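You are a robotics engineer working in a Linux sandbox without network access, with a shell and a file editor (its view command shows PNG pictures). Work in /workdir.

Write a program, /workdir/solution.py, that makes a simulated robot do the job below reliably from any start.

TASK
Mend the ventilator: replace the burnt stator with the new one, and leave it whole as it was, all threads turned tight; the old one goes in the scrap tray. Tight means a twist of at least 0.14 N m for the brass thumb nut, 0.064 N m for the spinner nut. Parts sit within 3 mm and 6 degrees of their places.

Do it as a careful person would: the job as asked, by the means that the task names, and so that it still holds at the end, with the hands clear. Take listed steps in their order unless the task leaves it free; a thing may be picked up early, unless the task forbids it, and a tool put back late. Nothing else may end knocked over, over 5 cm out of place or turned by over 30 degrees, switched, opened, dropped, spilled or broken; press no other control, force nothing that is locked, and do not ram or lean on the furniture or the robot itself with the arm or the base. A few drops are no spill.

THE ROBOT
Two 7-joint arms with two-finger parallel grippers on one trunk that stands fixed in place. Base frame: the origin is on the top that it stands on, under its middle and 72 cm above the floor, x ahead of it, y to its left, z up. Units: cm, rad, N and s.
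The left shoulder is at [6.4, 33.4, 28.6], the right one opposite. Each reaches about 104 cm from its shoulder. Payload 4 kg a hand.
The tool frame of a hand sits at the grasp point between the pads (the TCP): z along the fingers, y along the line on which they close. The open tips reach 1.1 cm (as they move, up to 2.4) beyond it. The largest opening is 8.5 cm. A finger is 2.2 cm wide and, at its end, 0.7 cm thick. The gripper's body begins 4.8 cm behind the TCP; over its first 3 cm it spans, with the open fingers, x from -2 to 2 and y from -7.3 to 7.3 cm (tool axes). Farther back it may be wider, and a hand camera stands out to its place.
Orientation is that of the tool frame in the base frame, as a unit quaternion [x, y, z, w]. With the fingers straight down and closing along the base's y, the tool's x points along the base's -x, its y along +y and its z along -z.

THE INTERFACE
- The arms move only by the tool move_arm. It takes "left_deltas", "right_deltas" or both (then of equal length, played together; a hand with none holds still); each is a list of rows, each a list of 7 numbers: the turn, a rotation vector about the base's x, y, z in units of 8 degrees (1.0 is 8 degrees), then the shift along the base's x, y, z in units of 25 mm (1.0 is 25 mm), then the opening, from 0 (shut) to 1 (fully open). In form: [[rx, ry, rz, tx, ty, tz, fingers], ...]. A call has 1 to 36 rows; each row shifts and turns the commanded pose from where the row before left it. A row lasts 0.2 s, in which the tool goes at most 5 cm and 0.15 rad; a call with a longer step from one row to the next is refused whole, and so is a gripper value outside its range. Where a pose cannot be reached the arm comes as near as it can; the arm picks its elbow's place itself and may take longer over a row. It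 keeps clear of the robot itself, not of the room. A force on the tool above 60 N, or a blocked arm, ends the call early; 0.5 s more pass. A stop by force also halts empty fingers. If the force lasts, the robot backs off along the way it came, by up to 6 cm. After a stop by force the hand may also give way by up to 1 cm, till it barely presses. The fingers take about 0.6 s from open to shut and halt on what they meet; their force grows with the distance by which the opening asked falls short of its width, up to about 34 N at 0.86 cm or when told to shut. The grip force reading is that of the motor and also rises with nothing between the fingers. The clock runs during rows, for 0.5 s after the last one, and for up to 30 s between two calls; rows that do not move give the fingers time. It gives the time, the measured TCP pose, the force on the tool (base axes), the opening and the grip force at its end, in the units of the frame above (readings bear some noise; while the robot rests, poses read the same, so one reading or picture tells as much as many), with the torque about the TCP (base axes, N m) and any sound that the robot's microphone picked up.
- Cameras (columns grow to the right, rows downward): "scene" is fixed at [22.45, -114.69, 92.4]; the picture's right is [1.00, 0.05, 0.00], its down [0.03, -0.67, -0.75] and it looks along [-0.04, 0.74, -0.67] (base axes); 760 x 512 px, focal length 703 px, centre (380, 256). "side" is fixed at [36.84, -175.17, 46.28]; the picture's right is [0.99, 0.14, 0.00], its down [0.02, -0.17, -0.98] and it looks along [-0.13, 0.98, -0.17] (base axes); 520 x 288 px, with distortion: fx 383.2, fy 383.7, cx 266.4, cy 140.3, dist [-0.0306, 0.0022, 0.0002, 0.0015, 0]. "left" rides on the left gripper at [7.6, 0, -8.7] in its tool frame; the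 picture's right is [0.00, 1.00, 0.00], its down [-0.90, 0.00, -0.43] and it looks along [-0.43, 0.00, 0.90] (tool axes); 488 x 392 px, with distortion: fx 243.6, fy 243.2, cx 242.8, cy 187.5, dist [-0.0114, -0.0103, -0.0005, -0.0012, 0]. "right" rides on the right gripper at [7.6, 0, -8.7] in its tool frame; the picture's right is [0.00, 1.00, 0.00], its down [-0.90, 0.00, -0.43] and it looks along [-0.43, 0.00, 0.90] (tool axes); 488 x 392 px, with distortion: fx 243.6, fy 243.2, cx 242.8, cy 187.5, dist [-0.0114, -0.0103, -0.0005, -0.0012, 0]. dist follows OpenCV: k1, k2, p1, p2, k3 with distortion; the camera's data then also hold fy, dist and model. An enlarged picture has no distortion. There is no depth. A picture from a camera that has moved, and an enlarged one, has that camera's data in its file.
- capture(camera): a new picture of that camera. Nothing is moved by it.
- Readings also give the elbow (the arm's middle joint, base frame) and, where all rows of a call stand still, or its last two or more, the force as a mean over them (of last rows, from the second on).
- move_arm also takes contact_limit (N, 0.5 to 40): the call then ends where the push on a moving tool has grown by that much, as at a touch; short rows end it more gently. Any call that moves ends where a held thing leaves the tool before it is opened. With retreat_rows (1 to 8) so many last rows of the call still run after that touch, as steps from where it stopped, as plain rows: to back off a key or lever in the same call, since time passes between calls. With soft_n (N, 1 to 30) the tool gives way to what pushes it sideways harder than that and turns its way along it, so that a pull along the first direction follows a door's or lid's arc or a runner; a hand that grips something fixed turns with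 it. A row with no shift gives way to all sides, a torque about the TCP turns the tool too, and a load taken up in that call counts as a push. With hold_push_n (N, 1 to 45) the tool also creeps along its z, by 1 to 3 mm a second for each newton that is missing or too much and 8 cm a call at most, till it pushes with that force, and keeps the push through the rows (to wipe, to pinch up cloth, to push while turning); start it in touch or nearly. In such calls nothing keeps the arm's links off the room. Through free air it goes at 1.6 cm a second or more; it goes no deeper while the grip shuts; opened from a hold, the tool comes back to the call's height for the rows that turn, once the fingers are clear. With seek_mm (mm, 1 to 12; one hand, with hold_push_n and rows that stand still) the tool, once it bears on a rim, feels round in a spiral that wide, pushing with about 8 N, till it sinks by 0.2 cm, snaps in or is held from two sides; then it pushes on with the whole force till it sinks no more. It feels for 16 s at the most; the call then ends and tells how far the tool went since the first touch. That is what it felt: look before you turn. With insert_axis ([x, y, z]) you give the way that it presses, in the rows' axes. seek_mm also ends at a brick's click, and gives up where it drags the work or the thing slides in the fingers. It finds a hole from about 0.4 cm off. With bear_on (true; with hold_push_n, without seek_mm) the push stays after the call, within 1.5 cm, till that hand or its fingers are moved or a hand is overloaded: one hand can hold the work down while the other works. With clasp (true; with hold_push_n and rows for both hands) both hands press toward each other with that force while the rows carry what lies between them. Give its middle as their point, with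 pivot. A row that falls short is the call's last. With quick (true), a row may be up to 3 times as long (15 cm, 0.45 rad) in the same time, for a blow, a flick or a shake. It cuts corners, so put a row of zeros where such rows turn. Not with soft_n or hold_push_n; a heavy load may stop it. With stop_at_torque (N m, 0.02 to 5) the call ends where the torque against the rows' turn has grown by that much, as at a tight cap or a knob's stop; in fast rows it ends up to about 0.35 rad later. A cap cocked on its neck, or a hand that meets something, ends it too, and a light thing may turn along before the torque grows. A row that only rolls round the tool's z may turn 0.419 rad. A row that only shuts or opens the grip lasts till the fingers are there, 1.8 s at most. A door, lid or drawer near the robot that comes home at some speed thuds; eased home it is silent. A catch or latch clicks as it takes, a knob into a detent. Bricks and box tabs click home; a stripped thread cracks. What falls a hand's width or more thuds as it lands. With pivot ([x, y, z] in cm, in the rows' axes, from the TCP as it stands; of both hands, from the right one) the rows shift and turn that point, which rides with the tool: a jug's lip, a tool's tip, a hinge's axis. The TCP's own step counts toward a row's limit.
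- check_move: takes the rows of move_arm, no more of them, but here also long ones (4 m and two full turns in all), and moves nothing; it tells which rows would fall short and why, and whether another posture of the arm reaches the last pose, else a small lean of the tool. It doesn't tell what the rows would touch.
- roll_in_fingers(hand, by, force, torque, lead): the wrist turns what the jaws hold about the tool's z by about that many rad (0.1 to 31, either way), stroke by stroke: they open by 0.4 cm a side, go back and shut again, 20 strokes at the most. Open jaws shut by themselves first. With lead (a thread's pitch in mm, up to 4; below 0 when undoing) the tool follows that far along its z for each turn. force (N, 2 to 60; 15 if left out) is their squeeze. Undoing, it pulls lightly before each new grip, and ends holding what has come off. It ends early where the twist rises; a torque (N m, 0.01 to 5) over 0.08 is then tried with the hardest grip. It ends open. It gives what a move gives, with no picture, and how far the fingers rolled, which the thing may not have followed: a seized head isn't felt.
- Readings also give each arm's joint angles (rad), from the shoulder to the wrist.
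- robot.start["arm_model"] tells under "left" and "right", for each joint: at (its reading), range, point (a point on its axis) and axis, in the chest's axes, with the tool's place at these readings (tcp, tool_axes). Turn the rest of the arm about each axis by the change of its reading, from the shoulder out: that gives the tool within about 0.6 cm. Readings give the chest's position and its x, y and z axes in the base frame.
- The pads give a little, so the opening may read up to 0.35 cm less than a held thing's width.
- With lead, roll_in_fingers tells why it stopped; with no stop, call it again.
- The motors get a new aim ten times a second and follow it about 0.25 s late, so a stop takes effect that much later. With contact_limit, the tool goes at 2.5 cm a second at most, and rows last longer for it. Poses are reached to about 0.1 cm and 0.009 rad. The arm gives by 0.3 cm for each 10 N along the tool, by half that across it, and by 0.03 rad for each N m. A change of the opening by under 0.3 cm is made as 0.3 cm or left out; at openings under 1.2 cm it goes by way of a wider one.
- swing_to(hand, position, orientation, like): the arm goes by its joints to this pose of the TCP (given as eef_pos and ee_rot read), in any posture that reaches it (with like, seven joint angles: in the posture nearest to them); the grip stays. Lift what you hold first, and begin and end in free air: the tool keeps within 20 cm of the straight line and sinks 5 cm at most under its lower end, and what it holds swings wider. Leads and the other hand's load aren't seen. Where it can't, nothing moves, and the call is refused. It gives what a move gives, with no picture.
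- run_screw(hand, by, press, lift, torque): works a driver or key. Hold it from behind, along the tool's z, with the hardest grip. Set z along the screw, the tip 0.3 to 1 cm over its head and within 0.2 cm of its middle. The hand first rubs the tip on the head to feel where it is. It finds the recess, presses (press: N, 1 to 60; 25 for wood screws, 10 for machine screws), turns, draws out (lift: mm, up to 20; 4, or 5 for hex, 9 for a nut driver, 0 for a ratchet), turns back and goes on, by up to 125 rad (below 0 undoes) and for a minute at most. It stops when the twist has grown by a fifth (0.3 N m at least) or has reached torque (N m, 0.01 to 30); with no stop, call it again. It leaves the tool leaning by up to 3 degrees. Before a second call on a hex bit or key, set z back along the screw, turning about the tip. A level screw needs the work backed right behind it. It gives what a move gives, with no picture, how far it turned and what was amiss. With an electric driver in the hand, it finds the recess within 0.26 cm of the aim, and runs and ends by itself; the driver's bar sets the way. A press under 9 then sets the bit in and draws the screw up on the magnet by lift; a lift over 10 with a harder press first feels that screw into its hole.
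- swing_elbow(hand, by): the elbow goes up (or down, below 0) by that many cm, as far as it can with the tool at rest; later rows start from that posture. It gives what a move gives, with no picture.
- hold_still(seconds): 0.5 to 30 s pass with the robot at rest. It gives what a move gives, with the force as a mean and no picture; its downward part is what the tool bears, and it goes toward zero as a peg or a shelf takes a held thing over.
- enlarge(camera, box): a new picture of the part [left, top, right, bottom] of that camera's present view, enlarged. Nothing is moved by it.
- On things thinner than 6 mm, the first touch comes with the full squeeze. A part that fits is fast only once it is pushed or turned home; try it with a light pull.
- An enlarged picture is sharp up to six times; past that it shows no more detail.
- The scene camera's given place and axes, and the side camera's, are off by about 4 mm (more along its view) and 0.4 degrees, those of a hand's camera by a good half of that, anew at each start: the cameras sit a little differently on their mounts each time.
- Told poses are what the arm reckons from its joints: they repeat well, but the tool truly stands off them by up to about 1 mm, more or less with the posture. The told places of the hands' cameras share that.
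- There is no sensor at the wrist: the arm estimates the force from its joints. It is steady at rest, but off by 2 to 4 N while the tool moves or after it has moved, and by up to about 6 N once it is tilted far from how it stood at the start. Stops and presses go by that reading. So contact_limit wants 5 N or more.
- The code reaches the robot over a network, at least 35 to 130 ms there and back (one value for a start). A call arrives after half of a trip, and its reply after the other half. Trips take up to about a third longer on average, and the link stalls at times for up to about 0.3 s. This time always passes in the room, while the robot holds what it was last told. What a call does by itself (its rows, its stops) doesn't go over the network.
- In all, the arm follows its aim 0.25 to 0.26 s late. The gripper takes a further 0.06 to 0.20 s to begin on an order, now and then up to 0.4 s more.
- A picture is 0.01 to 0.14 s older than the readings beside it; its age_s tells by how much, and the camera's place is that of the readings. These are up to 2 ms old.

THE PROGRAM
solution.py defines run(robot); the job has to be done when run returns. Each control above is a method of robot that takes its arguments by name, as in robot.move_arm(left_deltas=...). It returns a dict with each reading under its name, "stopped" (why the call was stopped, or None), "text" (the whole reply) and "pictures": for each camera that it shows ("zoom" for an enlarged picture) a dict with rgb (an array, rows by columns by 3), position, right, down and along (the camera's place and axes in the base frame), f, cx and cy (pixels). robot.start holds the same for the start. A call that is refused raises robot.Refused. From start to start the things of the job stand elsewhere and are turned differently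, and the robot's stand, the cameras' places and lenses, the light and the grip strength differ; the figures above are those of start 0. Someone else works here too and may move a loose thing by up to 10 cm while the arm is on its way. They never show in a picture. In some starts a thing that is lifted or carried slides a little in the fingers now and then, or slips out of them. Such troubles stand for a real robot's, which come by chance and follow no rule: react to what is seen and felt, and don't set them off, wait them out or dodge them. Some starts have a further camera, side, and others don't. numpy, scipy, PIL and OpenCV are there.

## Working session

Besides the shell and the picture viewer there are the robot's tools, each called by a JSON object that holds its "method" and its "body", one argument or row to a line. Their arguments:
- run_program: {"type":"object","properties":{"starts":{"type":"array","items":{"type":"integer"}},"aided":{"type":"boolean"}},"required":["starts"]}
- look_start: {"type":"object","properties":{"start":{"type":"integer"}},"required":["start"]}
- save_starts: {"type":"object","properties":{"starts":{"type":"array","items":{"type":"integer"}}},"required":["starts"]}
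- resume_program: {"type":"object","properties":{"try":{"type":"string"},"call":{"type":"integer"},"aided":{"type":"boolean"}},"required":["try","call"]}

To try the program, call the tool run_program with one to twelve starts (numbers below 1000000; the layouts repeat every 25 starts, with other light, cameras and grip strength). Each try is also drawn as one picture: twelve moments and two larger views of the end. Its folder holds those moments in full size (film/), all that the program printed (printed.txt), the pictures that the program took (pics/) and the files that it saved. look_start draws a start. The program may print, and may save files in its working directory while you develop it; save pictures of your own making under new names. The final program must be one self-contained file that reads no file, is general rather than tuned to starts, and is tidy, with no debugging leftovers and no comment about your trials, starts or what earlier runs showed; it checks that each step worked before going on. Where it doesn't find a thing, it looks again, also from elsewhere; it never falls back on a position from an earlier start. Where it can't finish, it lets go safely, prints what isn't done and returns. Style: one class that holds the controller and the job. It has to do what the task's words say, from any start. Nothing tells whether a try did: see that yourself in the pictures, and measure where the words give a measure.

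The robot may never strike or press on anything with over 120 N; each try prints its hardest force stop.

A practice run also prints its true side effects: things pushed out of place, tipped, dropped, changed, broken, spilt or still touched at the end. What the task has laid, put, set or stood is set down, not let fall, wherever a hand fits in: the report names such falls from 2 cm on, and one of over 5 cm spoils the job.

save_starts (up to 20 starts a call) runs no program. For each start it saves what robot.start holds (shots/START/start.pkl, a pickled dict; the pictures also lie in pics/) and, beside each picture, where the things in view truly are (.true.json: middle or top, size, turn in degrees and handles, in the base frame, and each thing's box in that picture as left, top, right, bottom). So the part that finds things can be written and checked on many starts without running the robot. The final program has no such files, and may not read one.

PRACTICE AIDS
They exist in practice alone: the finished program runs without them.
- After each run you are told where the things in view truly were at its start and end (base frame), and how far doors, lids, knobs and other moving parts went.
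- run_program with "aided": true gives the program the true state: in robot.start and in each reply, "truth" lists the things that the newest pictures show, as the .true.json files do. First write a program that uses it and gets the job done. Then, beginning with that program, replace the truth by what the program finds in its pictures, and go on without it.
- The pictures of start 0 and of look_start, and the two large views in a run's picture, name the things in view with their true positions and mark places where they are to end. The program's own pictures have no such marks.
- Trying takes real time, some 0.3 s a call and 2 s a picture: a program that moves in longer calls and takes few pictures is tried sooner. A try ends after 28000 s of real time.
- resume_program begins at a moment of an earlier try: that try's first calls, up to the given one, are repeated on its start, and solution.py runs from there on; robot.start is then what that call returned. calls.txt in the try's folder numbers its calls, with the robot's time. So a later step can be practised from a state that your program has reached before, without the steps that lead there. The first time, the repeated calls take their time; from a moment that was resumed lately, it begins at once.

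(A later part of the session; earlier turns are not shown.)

```bash
cd /workdir; cat src/47_find.py src/50_survey.py
```

```text
    # ------------------------------------------------------------------ recognising things

    def looks(self, name):
        return self.LOOKS.get(name) or self.LOOKS[self.kind(name)]

    def coloured(self, view, name):
        """The pixels that have a thing's colour."""
        looks, (red, yellow, light) = self.looks(name), self.tints(view)
        fits = (np.abs(np.dstack([red, yellow]) - self.arm[view.hand].tint - looks.tint) < looks.leeway).all(2)
        return (fits & (looks.shade * (light - 4.55) >= -0.15)).astype(np.float32)

    def share(self, view, name, pose):
        """How much of a thing at this pose shows its colour, or a glint."""
        looks = self.looks(name)
        points = [self.heading(angle) * radius + self.UP * looks.level
                  for angle in range(0, 360, 15) for radius in np.linspace(*looks.ring, 5)[1:]]
        shown = np.maximum(self.coloured(view, name), view.rgb[..., :2].min(2) > 245)
        return self.sample(shown, self.project(view, [pose[0] + points @ pose[1].T])).mean()

    def blobs(self, views, name, heights):
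        """Places at these heights where the pictures have a thing's colour in its size, with a rating, the best first."""
        looks = self.looks(name)
        step, shown = looks.beyond / 12, [self.coloured(view, name) for view in views]
        radii = np.hypot(*np.mgrid[-16:17, -16:17]) * step
        on, off = (radii >= looks.ring[0]) & (radii <= looks.ring[1]), np.abs(radii / step - 14) < 2
        eye = np.mean([view.eye for view in views], axis=0)
        low, high = np.maximum(self.BENCH_LOW, eye[:2] - 1.4 * eye[2]), np.minimum(self.BENCH_HIGH, eye[:2] + 1.4 * eye[2])
        levels, ratings = [self.grid(low, high, step, height) for height in heights], []
        for places in levels:
            seen = np.mean([self.sample(mask, self.project(view, places)) for view, mask in zip(views, shown)], axis=0)
            rating = cv2.GaussianBlur(cv2.filter2D(seen.astype(np.float32), -1, on / on.sum() - off / off.sum()), (0, 0), 1.5)
            ratings.append(rating * (np.linalg.norm(places - eye, axis=2) < 1.7 * (eye[2] - places[..., 2])))
        level, rating = np.argmax(ratings, axis=0), np.max(ratings, axis=0)
        peaks = np.argwhere((rating > 0.2) & (rating == ndimage.maximum_filter(rating, 19)))
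        return sorted(((rating[i, j], levels[level[i, j]][i, j].tolist()) for i, j in peaks), reverse=True)

    def blade_yaw(self, views, place, near, sector=(0, 360)):
        """The impeller's yaw, as the one of its three likenesses that is nearest to a given yaw."""
        angles = np.arange(*sector, 2.0)
        rings = [[place + radius * self.heading(angle) + 1.2 * self.UP for angle in angles] for radius in (4, 5, 6, 7)]
        teal = sum(self.sample(self.coloured(view, "impeller"), self.project(view, rings)).sum(0) for view in views)
        blade = np.degrees(np.angle(teal @ np.exp(3j * np.radians(angles)))) / 3
        return near + self.wrap(blade - 96.4 - near, 120)

    def tray_view(self, view):
        """The picture reduced to tray and bench, so that nothing in front of them adds an edge."""
        red = self.coloured(view, "tray")
        nearest = ndimage.distance_transform_edt(red + self.bench_mask(view) == 0, return_indices=True)[1]
        return self.view(dict(view.picture, rgb=np.dstack([50 + 100 * red[tuple(nearest)]] * 3)), view.hand)

    def tray_as_booked(self, view):
        """Whether the picture has the tray's colour, and no bench, inside its booked rim, and none of that colour round it."""
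        place, turn = self.things["tray"]
        points = self.grid((-10.5, -10.5), (11, 11), 0.5, 2.5)
        pixels, out = self.project(view, place + points @ turn.T), np.abs(points[..., :2]).max(2)
        red, bench = self.sample(self.coloured(view, "tray"), pixels), self.sample(self.bench_mask(view), pixels)
        return red[out < 6.2].mean() > 0.08 and bench[out < 6.2].mean() < 0.015 and red[out > 8.2].mean() < 0.015

    def recognise(self, view, name, pose, reach, twist):
        """The pose of a thing that a close look shows near the given one, or None."""
        kind = self.kind(name)
        spans = (reach, reach, 0, twist if kind in ("stator", "shell", "tray") else 0)
        found, agreement = self.fit([self.tray_view(view) if kind == "tray" else view], kind, pose, spans)
        sure = self.looks(name).sure
        if agreement > sure and (self.share(view, name, found) > 0.15 or name in self.built and agreement > 1.25 * sure):
            return found
        return None

    def inspect(self, hand, name, pose=None):
        """Take a close look at a thing where it is booked, or roughly at a pose, and book it. Returns whether it is there."""
        looks, rough = self.looks(name), pose is not None
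        pose = pose or self.things[name]
        view = self.zoom(hand, pose[0] + self.UP * (3.0 if name == "impeller" else looks.level), looks.field)
        twist = (90 if name == "shell" else 45) if rough else 10
        found = self.recognise(view, name, pose, min(0.4 * looks.field + 0.2, 3.0), twist)
        if found is None:
            return False
        self.things[name] = found
        self.built.discard(name)
        if name in self.seats and np.linalg.norm(found[0] - self.entry(name)) < 0.9:
            self.built.add(name)
        if name == "impeller" or name == "spinner" and name in self.built:
            place, yaw = self.things["impeller"][0], self.yaw(self.things["impeller"])
            self.things["impeller"] = place, self.spin(self.blade_yaw([self.snap(hand)], place, yaw))
        return True

    def support(self, place):
        """The height of the surface at a place: the base's top, the tray's floor or the bench."""
        for name, halves, height in (("base", (6.5, 7.5), self.BASE_TOP), ("tray", (6.2, 6.2), self.TRAY_FLOOR)):
            if name in self.things and (np.abs((place - self.things[name][0]) @ self.things[name][1])[:2] < halves).all():
                return height
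        return 0.0

    def guesses(self, views, name, heights):
        """The likeliest places of a thing's colour at these heights, leaving out its twin."""
        kind = self.kind(name)
        twins = [pose[0] for other, pose in self.things.items() if other != name and self.kind(other) == kind]
        places = [np.array(place) for _, place in self.blobs(views, name, heights)]
        return [place for place in places if place[0] < self.front + 1.0
                and all(np.linalg.norm((place - twin)[:2]) > 1.0 + self.PARTS[kind].radius / 2 for twin in twins)][:3]

    def sight(self, view, name):
        """Look closely at whatever may be a thing upright on the bench in the picture just taken. Returns whether it is found."""
        turn = self.things[name][1] if name in self.things else np.eye(3)
        return any(self.inspect(view.hand, name, (place * [1, 1, 0], turn))
                   for place in self.guesses([view], name, [self.looks(name).level]))

    def inspect_held(self, hand):
        """See how the part sits in the fingers. Returns whether it is still held as it was taken."""
        held = self.arm[hand].held
        kind, looks, pose = self.kind(held.name), self.looks(held.name), self.compose(self.pose(hand), held.pose)
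        view = self.zoom(hand, pose[0] + self.UP * 0.7 * self.part(held.name).height, looks.field - 0.5)
        frame, twist = self.spin(self.hand_yaw(hand)), 4 if kind in ("stator", "shell") else 0
        found, agreement = self.fit([view], kind, pose, (0.9, 0.15, 0.9, twist, 0 if kind == "spinner" else 12), frame)
        if agreement < 0.85 * looks.sure:
            return False
        sunk, tilt = pose[0][2] - found[0][2], np.degrees(Rotation.from_matrix(found[1] @ pose[1].T).as_rotvec() @ frame[:, 1])
        if abs(sunk) < 0.3 and abs(tilt) < 3.0:
            found, tilt = self.fit([view], kind, pose, (0.9, 0.15, 0, twist), frame)[0], 0.0
        held.pose = self.compose(self.invert(self.pose(hand)), found)
        return sunk < 0.6 and abs(tilt) < 4.0

    def inspect_seat(self, hand, name):
        """Measure the studs or the shaft that a part is to go on."""
        kind, (place, turn) = self.kind(name), self.seats[name]
        shape, height, field = {"stator": ("studs", 7.0, 6.4), "shell": ("studs", 7.0, 6.4), "nut": ("stud", 8.5, 2.2),
                                "spinner": ("impeller", 13.8, 3.0)}.get(kind, ("shaft", 13.0, 2.2))
        view = self.zoom(hand, np.r_[place[:2], height], field)
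        pose = np.r_[place[:2], self.part("impeller").seat if shape == "impeller" else 0.0], turn
        found, agreement = self.fit([view], shape, pose, (0.5, 0.5, 0, 4 if shape == "studs" else 0))
        if agreement > 0.3:
            self.seats[name] = np.r_[found[0][:2], place[2]], found[1]

    # ------------------------------------------------------------------ finding things

    def lookouts(self, hand, place, height, count):
        """Reachable poses that look down on a place from different sides, in the order of the wrist's turn."""
        for lean in (0, -25, 25):
            yaws = np.arange(0, 360, 20.0)
            turns = self.tool(yaws, lean)
            places = place - height * turns[:, :, 2]
            usable = np.flatnonzero(self.ease(hand, places, turns, self.FULL_GAP) > -3.0)
            if len(usable) >= 4:
                wrist = self.postures(hand, places[usable], turns[usable])[0][:, 6]
                order = [usable[index] for index in np.argsort(wrist) if abs(wrist[index]) < 2.3]
                if len(order) >= 4:
                    picks = [order[round(index)] for index in np.linspace(0, len(order) - 1, count)]
                    return list(zip(places[picks], turns[picks]))
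        return []

    def vantage(self, place, height, count):
        """The hand that is the better placed to look at a place, and its lookouts."""
        hands = sorted(self.HANDS, key=lambda hand: abs(np.linalg.norm(self.arm[hand].points[0] - place) - 42.0))
        for higher, hand in product((0.0, 7.0, 14.0), hands):
            if poses := self.lookouts(hand, place, height + higher, count):
                break
        return hand, poses

    def tour(self, hand, poses):
        """Go to those of the poses that the hand can get to, and give a picture at each."""
        self.rest(self.other(hand))
        for pose in poses:
            try:
                self.travel(hand, pose, self.FULL_GAP)
            except self.Blocked:
                continue
            yield self.snap(hand)

    def overlooks(self, hand):
        """Poses that together show this hand's half of the bench."""
        side = self.arm[hand].side
        return [(np.array([x, y * side, 36.0]), self.tool(yaw * side, lean))
                for x, y, yaw, lean in ((28, 55, 75, -20), (34, 42, 20, 0), (26, 16, -25, 0), (22, -8, -50, -15))]

    def chart(self, views):
        """Note the bare bench; whatever else stands on it and is not known becomes an obstacle."""
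        bare = np.zeros_like(self.bare)
        for view in views:
            close = np.linalg.norm(self.cells - view.eye, axis=2) < 2.0 * view.eye[2]
            bare |= close & (self.sample(self.bench_mask(view), self.project(view, self.cells)) > 0.99)
        pieces = ndimage.label(ndimage.binary_opening(bare, iterations=2))[0]
        self.bare = pieces == np.argmax(np.bincount(pieces[pieces > 0], minlength=2))
        self.columns = np.zeros((0, 4))
        self.bounds = np.percentile(self.cells[self.bare][:, 1], (0.5, 99.5)) + [-25.0, 25.0]
        self.front = np.percentile(np.where(self.bare, self.cells[..., 0], -99).max(0), 70)
        known = self.distances(self.cells.reshape(-1, 3)).reshape(self.bare.shape) < 2.0
        bench = ndimage.binary_closing(self.bare | known, iterations=2) | self.bare
        depth = ndimage.distance_transform_edt(~bench) * self.CELL
        behind = np.maximum.accumulate(self.bare[::-1], axis=0)[::-1]
        solid = (behind & (depth > 0.9) & (depth < 12))[::5, ::5]
        self.columns = np.c_[self.cells[::5, ::5][solid][:, :2], np.full(solid.sum(), 1.8),
                             np.minimum(30.0, 4.0 + 2.5 * depth[::5, ::5][solid])]

    def distances(self, places, skip=()):
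        """How far these places lie from the nearest thing that stands on the bench."""
        columns = np.vstack([self.obstacles(skip), np.r_[self.MAST[0, :2], 8.0, 0.0]])
        return np.concatenate([(np.linalg.norm(chunk[:, None, :2] - columns[:, :2], axis=2) - columns[:, 2]).min(1)
                               for chunk in np.array_split(places, 1 + len(places) // 3000)])

    def clearing(self, hand):
        """A place with much bare bench round it, over which the hand can turn freely."""
        share = ndimage.uniform_filter(self.bare.astype(float), 41)[::8, ::8].ravel()
        places, yaws = self.cells[::8, ::8].reshape(-1, 3)[share > 0.45], np.arange(0, 360, 60.0)
        ease = self.ease(hand, np.repeat(places + 14.0 * self.UP, len(yaws), axis=0),
                         self.tool(np.tile(yaws, len(places))), self.FULL_GAP)
        free = (ease.reshape(len(places), -1) > -2.0).mean(1)
        return places[np.argmax(free + share[share > 0.45] - np.linalg.norm(places - self.things["base"][0], axis=1) / 120)]

    def survey(self):
        """Look the bench over, calibrate the hands' cameras and find the ventilator, the new stator and the tray."""
        for hand in sorted(self.HANDS, key=lambda hand: -abs(self.arm[hand].aim[0][1])):
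            self.raise_elbow(hand)
            self.rest(hand)
        views = []

        def gather(hand, poses):
            for view in self.tour(hand, poses):
                views.append(view)
                bench = [np.dstack(self.tints(own)[:2])[self.bench_mask(own) > 0] for own in views if own.hand == hand]
                self.arm[hand].tint = np.median(np.vstack(bench + [self.arm[hand].tint]), axis=0)
                for name in {"tray", "new stator"} - set(self.things):
                    self.sight(view, name)

        for hand in self.HANDS:
            gather(hand, self.overlooks(hand))
        blades = self.part("impeller").seat + self.looks("impeller").level
        fans = [blob for view in views for blob in self.blobs([view], "impeller", [blades])]
        if not fans:
            raise RuntimeError("the ventilator is nowhere to be seen")
        fan = np.array(max(fans)[1]) * [1, 1, 0]
        self.place_fan((fan, np.eye(3)), 0.0)
        self.helper, self.worker = sorted(self.HANDS, key=lambda hand: np.linalg.norm(self.arm[hand].points[0] - fan))
        first = len(views)
        gather(self.worker, self.lookouts(self.worker, fan, 28.0, 4))
        close = slice(first, len(views))
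        self.chart(views)
        for hand in (self.helper, self.worker):
            gather(hand, self.lookouts(hand, self.clearing(hand), 14.0, 3))
            if self.calibrate(hand, [view for view in views if view.hand == hand]) < 40:
                raise RuntimeError("the %s hand's camera shows too little of the bench" % hand)
        views = [self.view(view.picture, view.hand) for view in views]
        base, agreement = self.fit(views[close] or views, "base", (fan, np.eye(3)), (2.5, 2.5, 0, 90))
        if agreement < 0.18:
            raise RuntimeError("the ventilator's base cannot be made out")
        self.place_fan(base, self.blade_yaw(views[close] or views, base[0] + self.UP * self.part("impeller").seat, 0.0))
        for name in {"tray", "new stator"} - set(self.things):
            self.search(name)
        self.chart(views)

    def look_round(self, name, place):
        """Look for a thing round a place. Returns whether it is found, or None where no hand can look."""
        if name not in self.lost:
            hand, poses = self.vantage(place, 22.0, 3)
            return any(self.sight(view, name) for view in self.tour(hand, poses)) if poses else None
        hand, poses = self.vantage(place, 20.0 + self.part(name).radius, 4)
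        if views := list(self.tour(hand, poses)):
            return any(self.examine(name, point) for point in self.guesses(views, name, np.arange(0.8, 17.0, 1.2)))
        return None

    def search(self, name):
        """Look for a thing where it was expected, then farther and farther away."""
        expected = self.things.get(name, self.things["base"])[0] * [1, 1, 0]
        places, covered = self.cells[::16, ::16][self.bare[::16, ::16]], []
        if self.look_round(name, expected):
            return
        for place in places[np.argsort(np.linalg.norm(places - expected, axis=1))]:
            if all(np.linalg.norm(place - other) > 18.0 for other in covered):
                found = self.look_round(name, place)
                if found:
                    return
                if found is not None:
                    covered.append(place)
        raise RuntimeError("the %s is nowhere to be seen" % name)

    def place_fan(self, base, blades):
        """Book the ventilator's parts as built in, given the pose of its base and the yaw of its blades."""
        self.things.update(base=base, rotor=base)
        for name in ("burnt stator", "new stator", *self.STACK):
            offset = self.STUDS.get(name, np.zeros(3))
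            self.seats[name] = self.compose(base, (offset + self.UP * self.part(name).seat, self.spin(self.bearing(offset))))
        self.seats["impeller"], self.blades_at_first = (self.seats["impeller"][0], self.spin(blades)), blades
        self.built, self.fast = {"burnt stator", *self.STACK}, {"spinner", *self.STUDS}
        self.things.update({name: (self.seats[name][0].copy(), self.seats[name][1]) for name in self.built})
```

```bash
cd /workdir; cat src/60_handle.py
```

```text
    # ------------------------------------------------------------------ choosing grips and places

    def motor(self):
        """The names of all that is on the base now."""
        return {"base", "rotor"} | self.built

    def opening(self, width):
        return min(self.FULL_GAP, width + 1.4)

    def grip_pose(self, name, place, yaw, lean):
        """The tool pose that grips an upright part at a place; arrays of places and yaws give arrays."""
        part, turn, slant = self.part(name), self.tool(yaw, lean), np.radians(abs(lean))
        beyond = (part.hold - part.floor - 1.1 * np.sin(slant)) / np.cos(slant)
        return place + self.UP * part.hold + turn[..., 2] * (beyond - self.tip(part.width)), turn

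    def backed(self, pose):
        """The pose from which the camera shows what lies between the fingers at the given one."""
        return pose[0] + 7.0 * self.UP - 4.0 * pose[1][..., 2], pose[1]

    def grip_ease(self, name, hand, lean, places, yaws, at_motor=False):
        """The ease of each grip, with its approach."""
        pose = self.grip_pose(name, np.broadcast_to(places, (len(yaws), 3)), yaws, lean)
        gap, skip = self.opening(self.part(name).width), {name} | (self.motor() if at_motor else set())
        ease = self.ease(hand, *pose, gap, skip)
        lift = self.CLEAR - self.part(name).seat if at_motor else 4.5
        for others in (self.backed(pose)[0], pose[0] + lift * self.UP):
            usable = np.isfinite(ease)
            ease[usable] = np.minimum(ease[usable], self.ease(hand, others[usable], pose[1][usable], gap, skip))
        if at_motor:
            twist = yaws - self.yaw(self.seats[name])
            if self.kind(name) == "nut":
                ease[np.abs(self.wrap(twist, 180)) > 16] = -np.inf
            elif name == "shell":
                ease -= np.abs(self.wrap(twist - 45, 180)) / 15
        return ease

    def grips(self, name, hand, lean):
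        """The tool yaws with which this hand could take the part where it is, and their ease."""
        yaws = self.yaw(self.things[name]) + np.arange(0, 360, {"stator": 90.0, "shell": 15.0}.get(self.kind(name), 30.0))
        ease = self.grip_ease(name, hand, lean, self.things[name][0], yaws, name in self.built)
        return yaws[np.isfinite(ease)], ease[np.isfinite(ease)]

    def ways(self, name, at_motor=True):
        """Hands and leans for handling a part, the preferred ones first."""
        hands = (self.helper, self.worker) if self.kind(name) == "stator" else (self.worker, self.helper)
        leans = self.part(name).leans + (() if at_motor else (0, -22, 20, -47, 35))
        return [(hand, lean) for lean in dict.fromkeys(leans) for hand in hands]

    def graspable(self, name):
        """Whether a hand can take an upright part from where it stands on the bench."""
        return any(len(self.grips(name, *way)[0]) for way in self.ways(name, False))

    def spots(self, name):
        """Free places on the bench for a part, the best first."""
        edge = ndimage.distance_transform_edt(ndimage.binary_closing(self.bare, iterations=3)) * self.CELL
        front = self.front - self.cells[..., 0]
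        usable = (edge > 1.5) & (front > 2.2 + self.part(name).width / 2)
        places, front = self.cells[::3, ::3][usable[::3, ::3]], front[::3, ::3][usable[::3, ::3]]
        spare = self.distances(places, {name}) - self.part(name).radius
        for other in {"new stator", *self.lost} & set(self.things) - self.built - {name}:
            spare = np.minimum(spare, np.linalg.norm((places - self.things[other][0])[:, :2], axis=1) - 7.0 - self.part(name).radius)
        cost = (0.1 * np.linalg.norm(places - self.things["base"][0], axis=1)
                + 0.7 * np.maximum(4.0 - spare, 0) + 0.25 * np.maximum(9.0 - front, 0))
        order = np.argsort(cost)
        return places[order][spare[order] > 0.8]

    def landing(self, name, hand, lean, from_yaw, onward=None):
        """The best free place and tool yaw for setting a part down, or None; onward rates them further."""
        spots = self.spots(name)
        for least, chunk in product((-2.5, -5.0), np.array_split(spots, 1 + len(spots) // 12)):
            places, yaws = np.repeat(chunk, 12, axis=0), np.tile(from_yaw + np.arange(-180, 180, 30.0), len(chunk))
            ease = self.grip_ease(name, hand, lean, places, yaws) - np.abs(yaws - from_yaw) / 150
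            usable = np.flatnonzero(ease > least)
            if onward and len(usable):
                usable = usable[onward(places[usable], yaws[usable])]
            if len(usable):
                best = usable[np.argmax(ease[usable])]
                return places[best], yaws[best]
        return None

    def plan_parking(self, name, onward=None):
        """A grip, as hand, lean and yaw, and a place with a yaw for moving a part to the bench."""
        for hand, lean in self.ways(name, name in self.built):
            yaws, ease = self.grips(name, hand, lean)
            landing = self.landing(name, hand, lean, yaws[np.argmax(ease)], onward) if len(yaws) else None
            if landing:
                return (hand, lean, yaws[np.argmax(ease)]), landing
        raise RuntimeError("no hand can move the %s to a free place" % name)

    def plan_carry(self, name, goal, ways, at_motor):
        """A grip, and the goal with a tool yaw, for carrying a part to a pose; None if there is none."""
        turns = self.yaw(goal) - self.yaw(self.things[name]) + np.arange(0, 360, self.part(name).period)
        for hand, lean in ways:
            yaws, ease = self.grips(name, hand, lean)
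            if len(yaws):
                ends = yaws[:, None] + turns
                distinct, index = np.unique(np.round(ends % 360, 3), return_inverse=True)
                ease = (ease[:, None] - np.abs(self.wrap(turns)) / 150
                        + self.grip_ease(name, hand, lean, goal[0], distinct, at_motor)[index.reshape(ends.shape)])
                best = np.unravel_index(np.argmax(ease), ease.shape)
                if np.isfinite(ease[best]):
                    return (hand, lean, yaws[best[0]]), (goal[0], ends[best])
        return None

    def onward(self, name):
        """A test of places and yaws on the bench: can a grip that suits the motor take the part from there?"""
        turns = np.arange(0, 360, 90.0)
        ways = [way for way in self.ways(name)
                if np.isfinite(self.grip_ease(name, *way, self.seats[name][0], self.yaw(self.seats[name]) + turns, True)).any()]
        return lambda places, yaws: np.any([self.grip_ease(name, *way, places, yaws + turn) > -2.5
                                            for way in ways for turn in turns], axis=0)

    # ------------------------------------------------------------------ handling parts

    def close_in(self, hand, pose, leeway=0.0):
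        """Lower the open fingers to a pose, or to a touch within a leeway of it. Returns False after backing out."""
        arm = self.arm[hand]
        start, near = arm.aim, (0.4 * pose[0] + 0.6 * self.backed(pose)[0], pose[1])
        if not self.reaches(hand, [near, pose]):
            arm.barred.append(pose)
        elif self.glide(hand, near) and self.glide(hand, pose, stride=0.5, contact_limit=9):
            self.settle(hand, pose)
            return True
        elif np.linalg.norm(arm.aim[0] - pose[0]) < leeway:
            self.shift(hand, 0.1 * self.UP)
            return True
        self.glide(hand, start, stride=2.0)
        return False

    def pinch(self, hand, width, leeway=0.25):
        """Close the fingers on something of this width and ease their squeeze. Returns False after backing out."""
        gap = self.grip(hand, max(width - 1.2, 0.0))
        if abs(gap - width + 0.05) < leeway:
            self.grip(hand, gap - self.SQUEEZE)
            return True
        self.grip(hand, self.opening(width))
        self.glide(hand, self.backed(self.arm[hand].aim), stride=2.0)
        return False

    def reach_for(self, name, hand, lean, yaw):
        """Look at a part and put the open fingers round it. Returns False when it has to be planned anew."""
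        self.rest(self.other(hand))
        expected = self.things[name]
        self.travel(hand, self.backed(self.grip_pose(name, expected[0], yaw, lean)), self.opening(self.part(name).width))
        if not self.inspect(hand, name):
            if name in self.built or not self.sight(self.snap(hand), name):
                self.lose(name)
            return False
        turned = self.wrap(self.yaw(self.things[name]) - self.yaw(expected))
        if np.linalg.norm(self.things[name][0] - expected[0]) > 0.9 or abs(turned) > 8:
            return False
        return self.close_in(hand, self.grip_pose(name, self.things[name][0], yaw + turned, lean))

    def take(self, name, hand, lean, yaw):
        """Grip a part and lift it clear. Returns whether the hand has it."""
        arm, width = self.arm[hand], self.part(name).width
        if not self.reach_for(name, hand, lean, yaw):
            return False
        if not self.pinch(hand, width):
            self.lose(name)
            return False
        thing = self.things.pop(name)
        place, turn = self.compose(self.invert(self.pose(hand)), thing)
        arm.held = SimpleNamespace(name=name, width=width, lean=lean, pose=(place * [1, 0, 1], turn),
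                                   twist=self.hand_yaw(hand) - self.yaw(thing))
        if name in self.built:
            self.built.remove(name)
            if name == "impeller":
                self.seats[name] = self.seats[name][0], thing[1] @ self.spin(0.6 * self.KEY_PLAY)
            fit = self.STUD_TOP + 0.3 if self.kind(name) in ("stator", "nut") else self.SHAFT_TOP + 0.3
            self.shift(hand, self.UP * (fit - thing[0][2]), stride=0.35)
            self.shift(hand, self.UP * (self.CLEAR - fit), stride=1.5)
        else:
            self.shift(hand, self.UP * 4.0, stride=1.0)
        return True

    def carrying(self, hand, place, yaw):
        """The tool pose that holds the part upright at a place, with about this tool yaw."""
        held = self.arm[hand].held
        return self.compose((place, self.spin(yaw - held.twist)), self.invert(held.pose))

    def held_height(self, hand):
        return self.compose(self.pose(hand), self.arm[hand].held.pose)[0][2]

    def let_go(self, hand, height):
        """Open the fingers round a part that stands at this height, back away and see that it stays."""
        held = self.arm[hand].held
        self.release(hand)
        self.things[held.name][0][2] = height
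        self.grip(hand, self.opening(held.width))
        self.glide(hand, self.backed(self.arm[hand].aim), stride=1.5)
        if held.name in self.lost or not self.inspect(hand, held.name):
            self.lose(held.name)

    def set_down(self, hand, place, yaw):
        """Lower the held part onto a free place. Returns False, still holding it, if something is in the way."""
        arm = self.arm[hand]
        name, hover = arm.held.name, self.carrying(hand, place + 4.5 * self.UP, yaw)
        if np.linalg.norm(hover[0] - arm.aim[0]) > 1.0 or np.abs(hover[1] - arm.aim[1]).max() > 0.1:
            self.travel(hand, hover)
        if name in self.lost or not self.inspect_held(hand):
            self.lose(name)
        leeway = 2.2 if name in self.lost else 0.9
        self.glide(hand, self.carrying(hand, place + 3.5 * self.UP, yaw), stride=1.0, contact_limit=9)
        for _ in range(2):
            self.glide(hand, self.carrying(hand, place - 0.6 * leeway * self.UP, yaw), stride=0.4, contact_limit=6)
            if self.held_height(hand) < place[2] + leeway:
                self.let_go(hand, place[2])
                return True
            self.shift(hand, 0.5 * self.UP)
        self.shift(hand, 4.0 * self.UP, stride=1.5)
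        return False

    def put_aside(self, hand, landing=None):
        """Stand the held part on the bench."""
        arm = self.arm[hand]
        name = arm.held.name
        for _ in range(4):
            landing = landing or self.landing(name, hand, arm.held.lean, self.hand_yaw(hand))
            if landing is None:
                break
            if self.set_down(hand, *landing):
                return
            self.columns = np.vstack([self.columns, (*landing[0][:2], 2.0 + self.part(name).radius, 4.5)])
            landing = None
        raise RuntimeError("there is no free place for the %s" % name)

    def insert(self, hand, yaw):
        """Lower the held part onto its seat, feeling round for the holes; if it does not go home, it stays in the hand."""
        arm = self.arm[hand]
        name, seat = arm.held.name, self.entry(arm.held.name)
        self.travel(hand, self.carrying(hand, np.r_[seat[:2], self.CLEAR], yaw))
        if not self.inspect_held(hand):
            return
        height = {"stator": self.STUD_TOP - 0.6, "nut": self.STUD_TOP + 0.4}.get(self.kind(name), self.SHAFT_TOP + 0.4)
        self.glide(hand, self.carrying(hand, np.r_[seat[:2], self.CLEAR], yaw), stride=1.0)
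        for count, (offset, turn) in enumerate(self.probes(name)):
            if count % 4 == 1 and not self.inspect_held(hand):
                break
            pose = self.carrying(hand, np.r_[seat[:2], height] + offset, yaw + turn)
            self.glide(hand, pose, stride=1.0, contact_limit=12)
            self.settle(hand, pose)
            self.shift(hand, self.UP * (seat[2] - 0.35 - height), stride=0.3, contact_limit=6)
            if self.held_height(hand) < seat[2] + 0.22:
                self.built.add(name)
                self.let_go(hand, seat[2])
                return
            height = self.held_height(hand) + 0.35
            self.shift(hand, 0.35 * self.UP)
        else:
            if name == "impeller":
                self.seats[name] = self.seats[name][0], self.seats[name][1] @ self.spin(120.0)
        self.shift(hand, self.UP * (self.CLEAR - height), stride=0.5)

    def entry(self, name):
        """Where a part comes to rest when it is lowered onto its seat; a nut rests on its thread's start."""
        thread = self.THREADS.get(self.kind(name))
        return self.seats[name][0] + self.UP * (thread.turns * thread.pitch if thread else 0.0)

    def probes(self, name):
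        """Small shifts and turns to try, one after the other, while a part does not go down."""
        turns = {"shell": (1.5, -1.5), "stator": (1.5, -1.5), "impeller": (20, -20, 45, -45)}.get(self.kind(name), ())
        ring = [(0.13 * self.heading(angle), 0.0) for angle in (0, 180, 60, 240, 120, 300)]
        return [(np.zeros(3), turn) for turn in (0.0, 0.0, *turns)] + ring
```

```bash
cd /workdir; cat src/65_fallen.py src/70_job.py
```

```text
    # ------------------------------------------------------------------ fallen parts

    def examine(self, name, point):
        """Look closely at a point from several sides and book a lost part that lies there. Returns whether it does."""
        part, looks = self.part(name), self.looks(name)
        hand, poses = self.vantage(point, 15.0 + part.radius, 4)
        views = [self.zoom(hand, point, max(looks.field, 0.8 * part.radius) + 0.5) for _ in self.tour(hand, poses)]
        shares = [self.share(view, name, (point - looks.level * self.UP, np.eye(3))) for view in views]
        views = [view for view, share in zip(views, shares) if share > max(0.1, 0.5 * max(shares))]
        if len(views) < 2:
            return False
        pose, agreement = self.fit_freely(views, self.kind(name), point)
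        others = [self.middle(other, self.things[other]) for other in set(self.seats) & set(self.things) - set(self.lost)]
        if agreement < max(looks.sure + 0.02, 0.36) or np.linalg.norm(others - self.middle(name, pose), axis=1).min() < 1.6:
            return False
        if self.tilt(pose) < 25.0:
            square = part.period in (90, 180)
            turn = self.spin(self.yaw(pose)) if square else self.seats[name][1]
            place = self.middle(name, pose) - self.UP * part.height / 2
            upright, as_upright = self.fit(views, self.kind(name), (place, turn), (0.5, 0.5, 0.9, 6 * square))
            if as_upright > 0.92 * agreement:
                pose = upright
                if name == "impeller":
                    pose = pose[0], self.spin(self.blade_yaw(views, pose[0], self.yaw(self.things[name])))
        self.things[name] = pose
        if self.tilt(pose) < 0.1 and self.stands_well(name):
            self.lost.remove(name)
        return True

    def stands_well(self, name):
        """Whether an upright part is home on its seat or stands free on the bench; if so, its height is put right."""
        place, seat = self.things[name][0], self.seats[name][0]
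        seated = np.linalg.norm((place - seat)[:2]) < 0.6
        height = np.clip(place[2], seat[2], self.entry(name)[2]) if seated else self.support(place)
        if abs(place[2] - height) > 0.55:
            return False
        place[2] = height
        if seated:
            self.built.add(name)
            self.fast |= {name} & {"spinner", *self.STUDS}
        return seated or name == "burnt stator" and self.in_tray(name) or height == 0.0 and self.graspable(name)

    def rescues(self, name):
        """Grips for a part that lies anyhow, the best first, each with the lean that then rights it most and the tilt left."""
        pose, yaws, found = self.things[name], np.arange(0, 360, 6.0), []
        middle = self.middle(name, pose)
        floor = max(self.support(middle), middle[2] - self.depth(name, self.tilt(pose))) + 0.12
        for (level, width, sides, slant), lean in product(self.HOLDS[self.kind(name)], range(-60, 46, 15)):
            turns, slope = self.tool(yaws, lean), abs(np.sin(np.radians(lean)))
            lines = np.array([self.heading(side) for side in sides] or [self.UP]) @ pose[1].T
            askew = np.degrees(np.arccos(np.minimum(np.abs(turns[:, :, 1] @ lines.T).max(1), 1.0)))
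            axis = pose[1][:, 2] @ turns
            righting = np.degrees(np.arctan2(-axis[:, 0], -axis[:, 2])) if sides else np.zeros(len(yaws))
            final = np.clip(righting, -50.0, 45.0)
            left = np.abs(righting - final) if sides else np.full(len(yaws), 90.0)
            beyond = 0.45 - 1.1 * np.abs(np.sin(np.radians(righting))) * (slant < 90)
            tips = pose[0] + level * pose[1][:, 2] + beyond[:, None] * turns[:, :, 2]
            # A pad that would touch the floor is slid up along its edge, and then raised.
            lack = np.maximum(floor + 1.1 * slope - tips[:, 2], 0)[:, None]
            slide = np.minimum(lack / slope, 0.8) if lean else 0.0
            places = (tips + slide * np.sign(turns[:, 2:, 0]) * turns[:, :, 0] + (lack - slide * slope) * self.UP
                      - self.tip(width) * turns[:, :, 2])
            cost = left / 12 + askew / 3 + abs(lean) / 40 + np.abs(final) / 60 + 3.0 * (not sides)
            index = np.flatnonzero((askew < 16.0) & (np.abs(righting) <= slant))
            for hand in self.HANDS:
                grips, gap = (places[index], turns[index]), self.opening(width)
                ease = np.minimum(self.ease(hand, *grips, gap, {name}, margin=-0.6), self.ease(hand, *self.backed(grips), gap))
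                found += [SimpleNamespace(rating=rating - cost[i], hand=hand, pose=(places[i], turns[i]), yaw=yaws[i],
                                          width=width, lean=final[i], left=left[i])
                          for i, rating in zip(index, ease) if np.isfinite(rating)]
        return sorted(found, key=lambda grip: -grip.rating)

    def plan_rescue(self, name):
        """The best grip for a part that lies anyhow, with the part's pose in the righted hand and a landing; or None."""
        tried = set()
        for grip in self.rescues(name):
            if (grip.hand, round(grip.lean / 20)) in tried:
                continue
            tried.add((grip.hand, round(grip.lean / 20)))
            righted = self.compose((np.zeros(3), self.tool(0.0, grip.lean)), self.compose(self.invert(grip.pose), self.things[name]))

            def onward(places, yaws, toward=self.bearing(righted[1][:, 2])):
                return np.any([self.grip_ease(name, hand, lean, places, yaws + toward + 180.0 * (lean < 0)) > -2.5
                               for hand in self.HANDS for lean in (45, -45)], axis=0)

            if landing := self.landing(name, grip.hand, grip.lean, grip.yaw, onward if grip.left > 25.0 else None):
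                return grip, righted, landing
        return None

    def stand_up(self, name, grip, righted, landing):
        """Take a part from where it lies, turn it upright as far as the hand can, and set it on a free place."""
        hand, arm, lean = grip.hand, self.arm[grip.hand], np.radians(grip.lean)
        self.rest(self.other(hand))
        self.travel(hand, self.backed(grip.pose), self.opening(grip.width))
        if not (self.close_in(hand, grip.pose, 0.6) and self.pinch(hand, grip.width, 0.4)):
            arm.barred.append(grip.pose)
            return
        pose, foot = self.things.pop(name), self.middle(name, righted)
        foot[2] = min(foot[2] - self.depth(name, grip.left), -self.tip(grip.width) * np.cos(lean) - 1.1 * abs(np.sin(lean)))
        arm.held = SimpleNamespace(name=name, width=grip.width, lean=grip.lean, twist=0.0,
                                   pose=self.compose((np.zeros(3), self.tool(0.0, grip.lean).T), (foot, np.eye(3))))
        middle, rise = self.middle(name, pose), 5.0
        if np.linalg.norm((middle - self.things["base"][0])[:2]) < 3.0 + self.part(name).radius:
            rise = max(rise, min(self.CLEAR - middle[2] + self.depth(name, self.tilt(pose)), 13.0))
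        if self.shift(hand, rise * self.UP, stride=0.4, contact_limit=25):
            self.put_aside(hand, landing)
        else:
            arm.barred.append(grip.pose)
            self.glide(hand, grip.pose, stride=0.4, contact_limit=9)
            self.let_go(hand, 0.0)

    def regain(self, name):
        """Find a lost part and, unless it stands well, stand it on the bench; a part that is in the way is moved first."""
        self.free_blades()
        covered = name == "spinner" and "impeller" in self.built
        if not covered:
            self.search(name)
        elif not self.look_round(name, self.things[name][0] * [1, 1, 0]):
            return self.park("impeller")
        if name not in self.lost:
            return None
        if plan := self.plan_rescue(name):
            return self.stand_up(name, *plan)
        loose = {"new stator", *self.STACK} - self.built - {name} | ({"impeller"} if covered else set())
        room = {other: np.linalg.norm((self.things[other][0] - self.things[name][0])[:2]) - self.part(other).radius for other in loose}
        if min(room.values(), default=np.inf) > 7.0:
            raise RuntimeError("no hand can get at the %s" % name)
        return self.park(min(room, key=room.get))

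    # ------------------------------------------------------------------ threads

    def stroke(self, name):
        """The widest and easiest stroke with which the worker can turn a nut: its middle yaw, lean and rolls."""
        yaws, rated = self.yaw(self.seats[name]) + np.arange(0, 360, 6.0), []
        for lean in (0, 3, -3, 6, -6):
            middles = self.grip_ease(name, self.worker, lean, self.things[name][0], yaws, True)
            for (yaw, ease), half in product(zip(yaws, middles), range(int(self.THREADS[self.kind(name)].sweep / 2), 23, -6)):
                if np.isfinite(ease) and (name == "spinner" or abs(self.wrap(yaw - yaws[0], 180)) + half < 49):
                    rolls = np.linspace(-half, half, 1 + int(np.ceil(half / 12)))
                    rated.append((ease + half / 8 - abs(lean) / 4, SimpleNamespace(name=name, yaw=yaw, lean=lean, rolls=rolls)))
        for _, stroke in sorted(rated, key=lambda item: -item[0]):
            poses = self.on_nut(stroke, stroke.rolls)
            wrist = self.postures(self.worker, *poses)[0][:, 6]
            ease = self.ease(self.worker, *poses, self.part(name).width + 0.8, self.motor())
            if np.isfinite(ease).all() and np.abs(wrist).max() < 2.85 and np.ptp(wrist) < 3.0:
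                return stroke
        raise RuntimeError("no hand can turn the %s" % name)

    def on_nut(self, stroke, roll=0.0):
        """The tool pose on a nut at a point of a stroke; an array of rolls gives arrays."""
        place, turn = self.grip_pose(stroke.name, self.things[stroke.name][0], stroke.yaw, stroke.lean)
        return place + np.zeros(np.shape(roll) + (3,)), turn @ self.spin(-roll)

    def bar_blades(self, stroke):
        """Put the helper's shut fingers between two blades, so that the rotor cannot turn. Returns whether they are there."""
        fan, hand = self.things["base"][0], self.helper
        turning = self.postures(self.worker, *self.on_nut(stroke, stroke.rolls))[0]
        rival = self.spheres(self.worker, turning, self.opening(self.part("spinner").width))
        poses = []
        for gap, skew, lean in product((0, 120, 240), (0, -15, 15, -30, 30), (50, 40, 60)):
            side = self.yaw(self.things["impeller"]) + self.BLADE_GAP + gap
            turn = self.tool(side + skew, lean)
            poses.append((fan + 7.2 * self.heading(side) + 10.3 * self.UP - self.tip(0) * turn[:, 2], turn, abs(skew) / 60))
        places, turns, skews = map(np.array, zip(*poses))
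        ease = self.ease(hand, places, turns, 0.0, self.motor(), rival) - skews
        if not np.isfinite(ease).any():
            raise RuntimeError("no hand can hold the impeller")
        pose = places[np.argmax(ease)], turns[np.argmax(ease)]
        try:
            self.travel(hand, (pose[0] + 4.0 * self.UP - 4.0 * pose[1][:, 2], pose[1]), 0.0)
        except self.Blocked:
            self.arm[hand].barred.append(pose)
            return False
        if self.glide(hand, pose, stride=0.5, contact_limit=9):
            return True
        self.free_blades()
        return False

    def free_blades(self):
        """Take the helper's fingers out from between the blades, if they are there."""
        arm = self.arm[self.helper]
        if arm.gap == 0.0:
            self.shift(self.helper, 4.0 * self.UP - 4.0 * arm.aim[1][:, 2], stride=1.0)
            self.rest(self.helper)

    def start_turning(self, name):
        """Set the worker's open fingers round a nut on its thread. Returns the stroke, or None if they did not get there."""
        stroke = self.stroke(name)
        if self.reach_for(name, self.worker, stroke.lean, stroke.yaw):
            if name != "spinner" or self.bar_blades(stroke):
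                return stroke
            self.glide(self.worker, self.backed(self.on_nut(stroke)), stride=1.5)
        return None

    def stop_turning(self, stroke):
        """Take the hands off a nut."""
        self.free_blades()
        self.glide(self.worker, self.on_nut(stroke), gap=self.part(stroke.name).width + 0.8)
        self.glide(self.worker, self.backed(self.on_nut(stroke)), stride=1.5)

    def engaged(self, name):
        """By how many turns a nut is on its thread."""
        return (self.entry(name)[2] - self.things[name][0][2]) / self.THREADS[self.kind(name)].pitch

    def wind(self, stroke, turns, squeeze):
        """Turn a nut stroke by stroke, following its thread; turns above zero undo it. Returns False if the hand is stopped."""
        name, rolls = stroke.name, stroke.rolls * np.sign(turns)
        width, place = self.part(name).width, self.things[name][0]
        self.glide(self.worker, self.on_nut(stroke, rolls[0]), gap=width + 0.7)
        for _ in range(int(np.ceil(abs(turns) * 360 / (np.ptp(stroke.rolls) - 3.0)))):
            steps = [(*self.on_nut(stroke, roll), width - squeeze) for roll in rolls]
            steps.append((*steps[-1][:2], width + 0.7))
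            rise = self.THREADS[self.kind(name)].pitch * (rolls[-1] - rolls[0]) / 360
            place[2] = np.clip(place[2] + rise, self.seats[name][0][2], self.entry(name)[2])
            if not self.play(self.worker, steps + [(*self.on_nut(stroke, roll), width + 0.7) for roll in rolls[-2::-1]]):
                self.grip(self.worker, width + 0.7)
                return False
        return True

    def comes_off(self, stroke):
        """Try a nut with a light pull and leave it where it was."""
        hand, width = self.worker, self.part(stroke.name).width
        self.glide(hand, self.on_nut(stroke), gap=width + 0.7)
        self.grip(hand, width - 1.0)
        free = self.shift(hand, 0.6 * self.UP, stride=0.1, contact_limit=6)
        missing = self.now[hand + "_finger_gap"] < width - 0.6
        if not missing:
            self.glide(hand, self.on_nut(stroke), stride=0.2)
        self.grip(hand, width + 0.7)
        return free or missing

    def undo(self, name):
        """Unscrew a nut until it yields to a light pull."""
        if stroke := self.start_turning(name):
            for extra in (0.3, 0.7, 1.5, 3.0):
                if not self.wind(stroke, self.engaged(name) + extra, 0.6):
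                    break
                if self.comes_off(stroke):
                    self.fast.discard(name)
                    break
            self.stop_turning(stroke)

    def tighten(self, stroke):
        """Turn a nut until the twist has risen. Returns whether it is tight."""
        hand, name = self.worker, stroke.name
        for _ in range(14):
            self.glide(hand, self.on_nut(stroke, stroke.rolls[-1] - 3.0), gap=self.part(name).width + 0.7)
            self.now = self.robot.roll_in_fingers(hand=hand, by=float(np.radians(min(86.0, np.ptp(stroke.rolls) - 6.0))),
                                                  force=15.0, torque=self.THREADS[self.kind(name)].twist)
            self.arm[hand].aim, self.arm[hand].gap = self.pose(hand), self.now[hand + "_finger_gap"]
            if "torque asked for" in (self.now["stopped"] or ""):
                self.things[name][0][2] = self.seats[name][0][2]
                return not self.comes_off(stroke)
        return False

    def centre_impeller(self, stroke):
        """Tightening leaves the shaft at one end of its play in the hub: turn it to the middle, and both to where they stood."""
        hand, width, roll = self.worker, self.part("spinner").width, stroke.rolls[0]

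        def blades():
            sector = self.hand_yaw(hand) + np.array([-60.0, 60.0])
            return self.blade_yaw([self.snap(hand)], self.seats["impeller"][0], self.blades_at_first, sector)

        def turn(by):
            end = np.clip(roll + by, stroke.rolls[0], min(stroke.rolls[0] + 56.0, stroke.rolls[-1]))
            self.glide(hand, self.on_nut(stroke, end))
            return end

        self.glide(hand, self.on_nut(stroke, roll), gap=width + 0.7)
        self.grip(hand, width - 0.6)
        centred = blades() - roll - self.KEY_PLAY
        for _ in range(5):
            missing = self.wrap(blades() - roll - centred, 120)
            if missing < 1.5:
                break
            roll = turn(missing)
        roll = turn(-10.0)
        self.free_blades()
        self.glide(hand, self.on_nut(stroke, max(roll + self.blades_at_first - blades(), stroke.rolls[0] - 12.0)))
        self.grip(hand, width + 0.7)

    def screw_on(self, name):
        """Run a nut down its thread and tighten it; one that does not get tight is taken off for a new start."""
        if stroke := self.start_turning(name):
            self.fast.add(name)
            turns = self.THREADS[self.kind(name)].turns - (0.5 if name == "spinner" else 0.0)
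            wound = self.wind(stroke, min(self.engaged(name) - turns, 0.0), 0.4)
            if wound and self.tighten(stroke):
                self.tight.add(name)
                if name == "spinner":
                    self.centre_impeller(stroke)
            self.stop_turning(stroke)
            if wound and name not in self.tight:
                self.undo(name)
                if name in self.built - self.fast:
                    self.park(name)

    # ------------------------------------------------------------------ the job

    def park(self, name, onward=None):
        """Take a part off the motor, or from where it stands, and stand it on a free place."""
        self.things.pop("room for the " + name, None)
        if name not in self.built and (name in self.lost or not self.graspable(name)):
            self.lose(name)
            return
        grip, landing = self.plan_parking(name, onward)
        if self.take(name, *grip):
            self.put_aside(grip[0], landing)

    def in_tray(self, name):
        return np.abs(self.compose(self.invert(self.things["tray"]), self.things[name])[0]).max() < 2.8

    def scrap(self, name):
        """Stand a part in the tray."""
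        self.search("tray")
        place, turn = self.things["tray"]
        plan = self.plan_carry(name, (place + self.UP * self.TRAY_FLOOR, turn), self.ways(name, name in self.built), False)
        if plan is None:
            self.scrapped = self.in_tray(name)
            if not self.scrapped:
                self.park(name)
        elif self.take(name, *plan[0]):
            hand, (goal, yaw) = plan[0][0], plan[1]
            self.travel(hand, self.carrying(hand, goal + 4.5 * self.UP, yaw))
            view = self.snap(hand)
            there = self.tray_as_booked(view) or self.sight(view, "tray") and np.linalg.norm(self.things["tray"][0] - place) < 1.0
            self.scrapped = there and self.set_down(hand, goal, yaw) and self.in_tray(name) and name not in self.lost

    def install(self, name):
        """Fetch a part from the bench and seat it on the motor."""
        plan = self.plan_carry(name, self.seats[name], self.ways(name), True)
        if plan is None:
            self.park(name, self.onward(name))
            return
        (hand, lean, yaw), (place, end_yaw) = plan
        self.rest(self.other(hand))
        self.travel(hand, self.backed(self.grip_pose(name, place, end_yaw, lean)), self.opening(self.part(name).width))
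        self.inspect_seat(hand, name)
        if self.take(name, hand, lean, yaw):
            missing = self.yaw(self.seats[name]) - end_yaw + self.arm[hand].held.twist
            self.insert(hand, end_yaw + self.wrap(missing, self.part(name).period))

    def next_step(self):
        """The step that is due, as a method and its argument; None when the job is done."""
        for hand, arm in self.arm.items():
            if arm.held:
                return self.put_aside, hand
        if self.lost:
            return self.regain, self.lost[-1]
        for name in reversed(self.STACK):
            if name in self.built and "burnt stator" in self.built:
                return self.undo if name in self.fast else self.park, name
        if not self.scrapped:
            return self.scrap, "burnt stator"
        for name in ("new stator", *self.STACK):
            if name not in self.built:
                return self.install, name
            if self.kind(name) in self.THREADS and name not in self.tight:
                return self.screw_on, name
        return None

    def unbar(self):
        """Forget which poses the arms have failed to reach. Returns whether there were any."""
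        barred = any(arm.barred for arm in self.arm.values())
        for arm in self.arm.values():
            arm.barred.clear()
        return barred

    def withdraw(self):
        """Take the empty hands out to their sides."""
        self.free_blades()
        for hand in sorted(self.HANDS, key=lambda hand: self.arm[hand].aim[0][2], reverse=True):
            if not self.arm[hand].held:
                self.rest(hand)

    def attempt(self, step, argument):
        """Take a step; where only poses that failed before are left for it, the arms start afresh from their sides."""
        try:
            step(argument)
        except RuntimeError:
            if not self.unbar():
                raise
            self.withdraw()

    def mend(self):
        """The whole job; a step that has not worked is due again."""
        self.survey()
        for name in ("impeller", "shell"):
            self.things["room for the " + name] = self.plan_parking(name)[1][0], np.eye(3)
        visits = Counter()
        while step := self.next_step():
            stage = frozenset(self.built), len(self.fast), len(self.tight), self.scrapped
            if not visits[stage]:
                self.unbar()
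            visits[stage] += 1
            if visits[stage] > 20:
                raise RuntimeError("the step %s (%s) fails again and again" % (step[0].__name__, step[1]))
            with suppress(self.Slipped, self.Blocked):
                self.attempt(*step)
        self.withdraw()

    def give_up(self, reason):
        """Set down what is held, take the hands away and say what is left to do."""
        for hand, arm in self.arm.items():
            try:
                if arm.held:
                    self.put_aside(hand)
                if arm.aim[0][2] < 24.0:
                    self.grip(hand, min(self.FULL_GAP, self.now[hand + "_finger_gap"] + 1.0))
                    self.shift(hand, 8.0 * self.UP, stride=1.0, contact_limit=15)
                self.rest(hand)
            except (RuntimeError, self.Blocked, self.Slipped, self.robot.Refused):
                print("The %s hand could not be taken clear." % hand)
        print("The ventilator is not mended: %s." % reason)


def run(robot):
    mender = Mender(robot)
    try:
        mender.mend()
    except (RuntimeError, Mender.Blocked, Mender.Slipped, robot.Refused) as trouble:
        mender.give_up(trouble)
```

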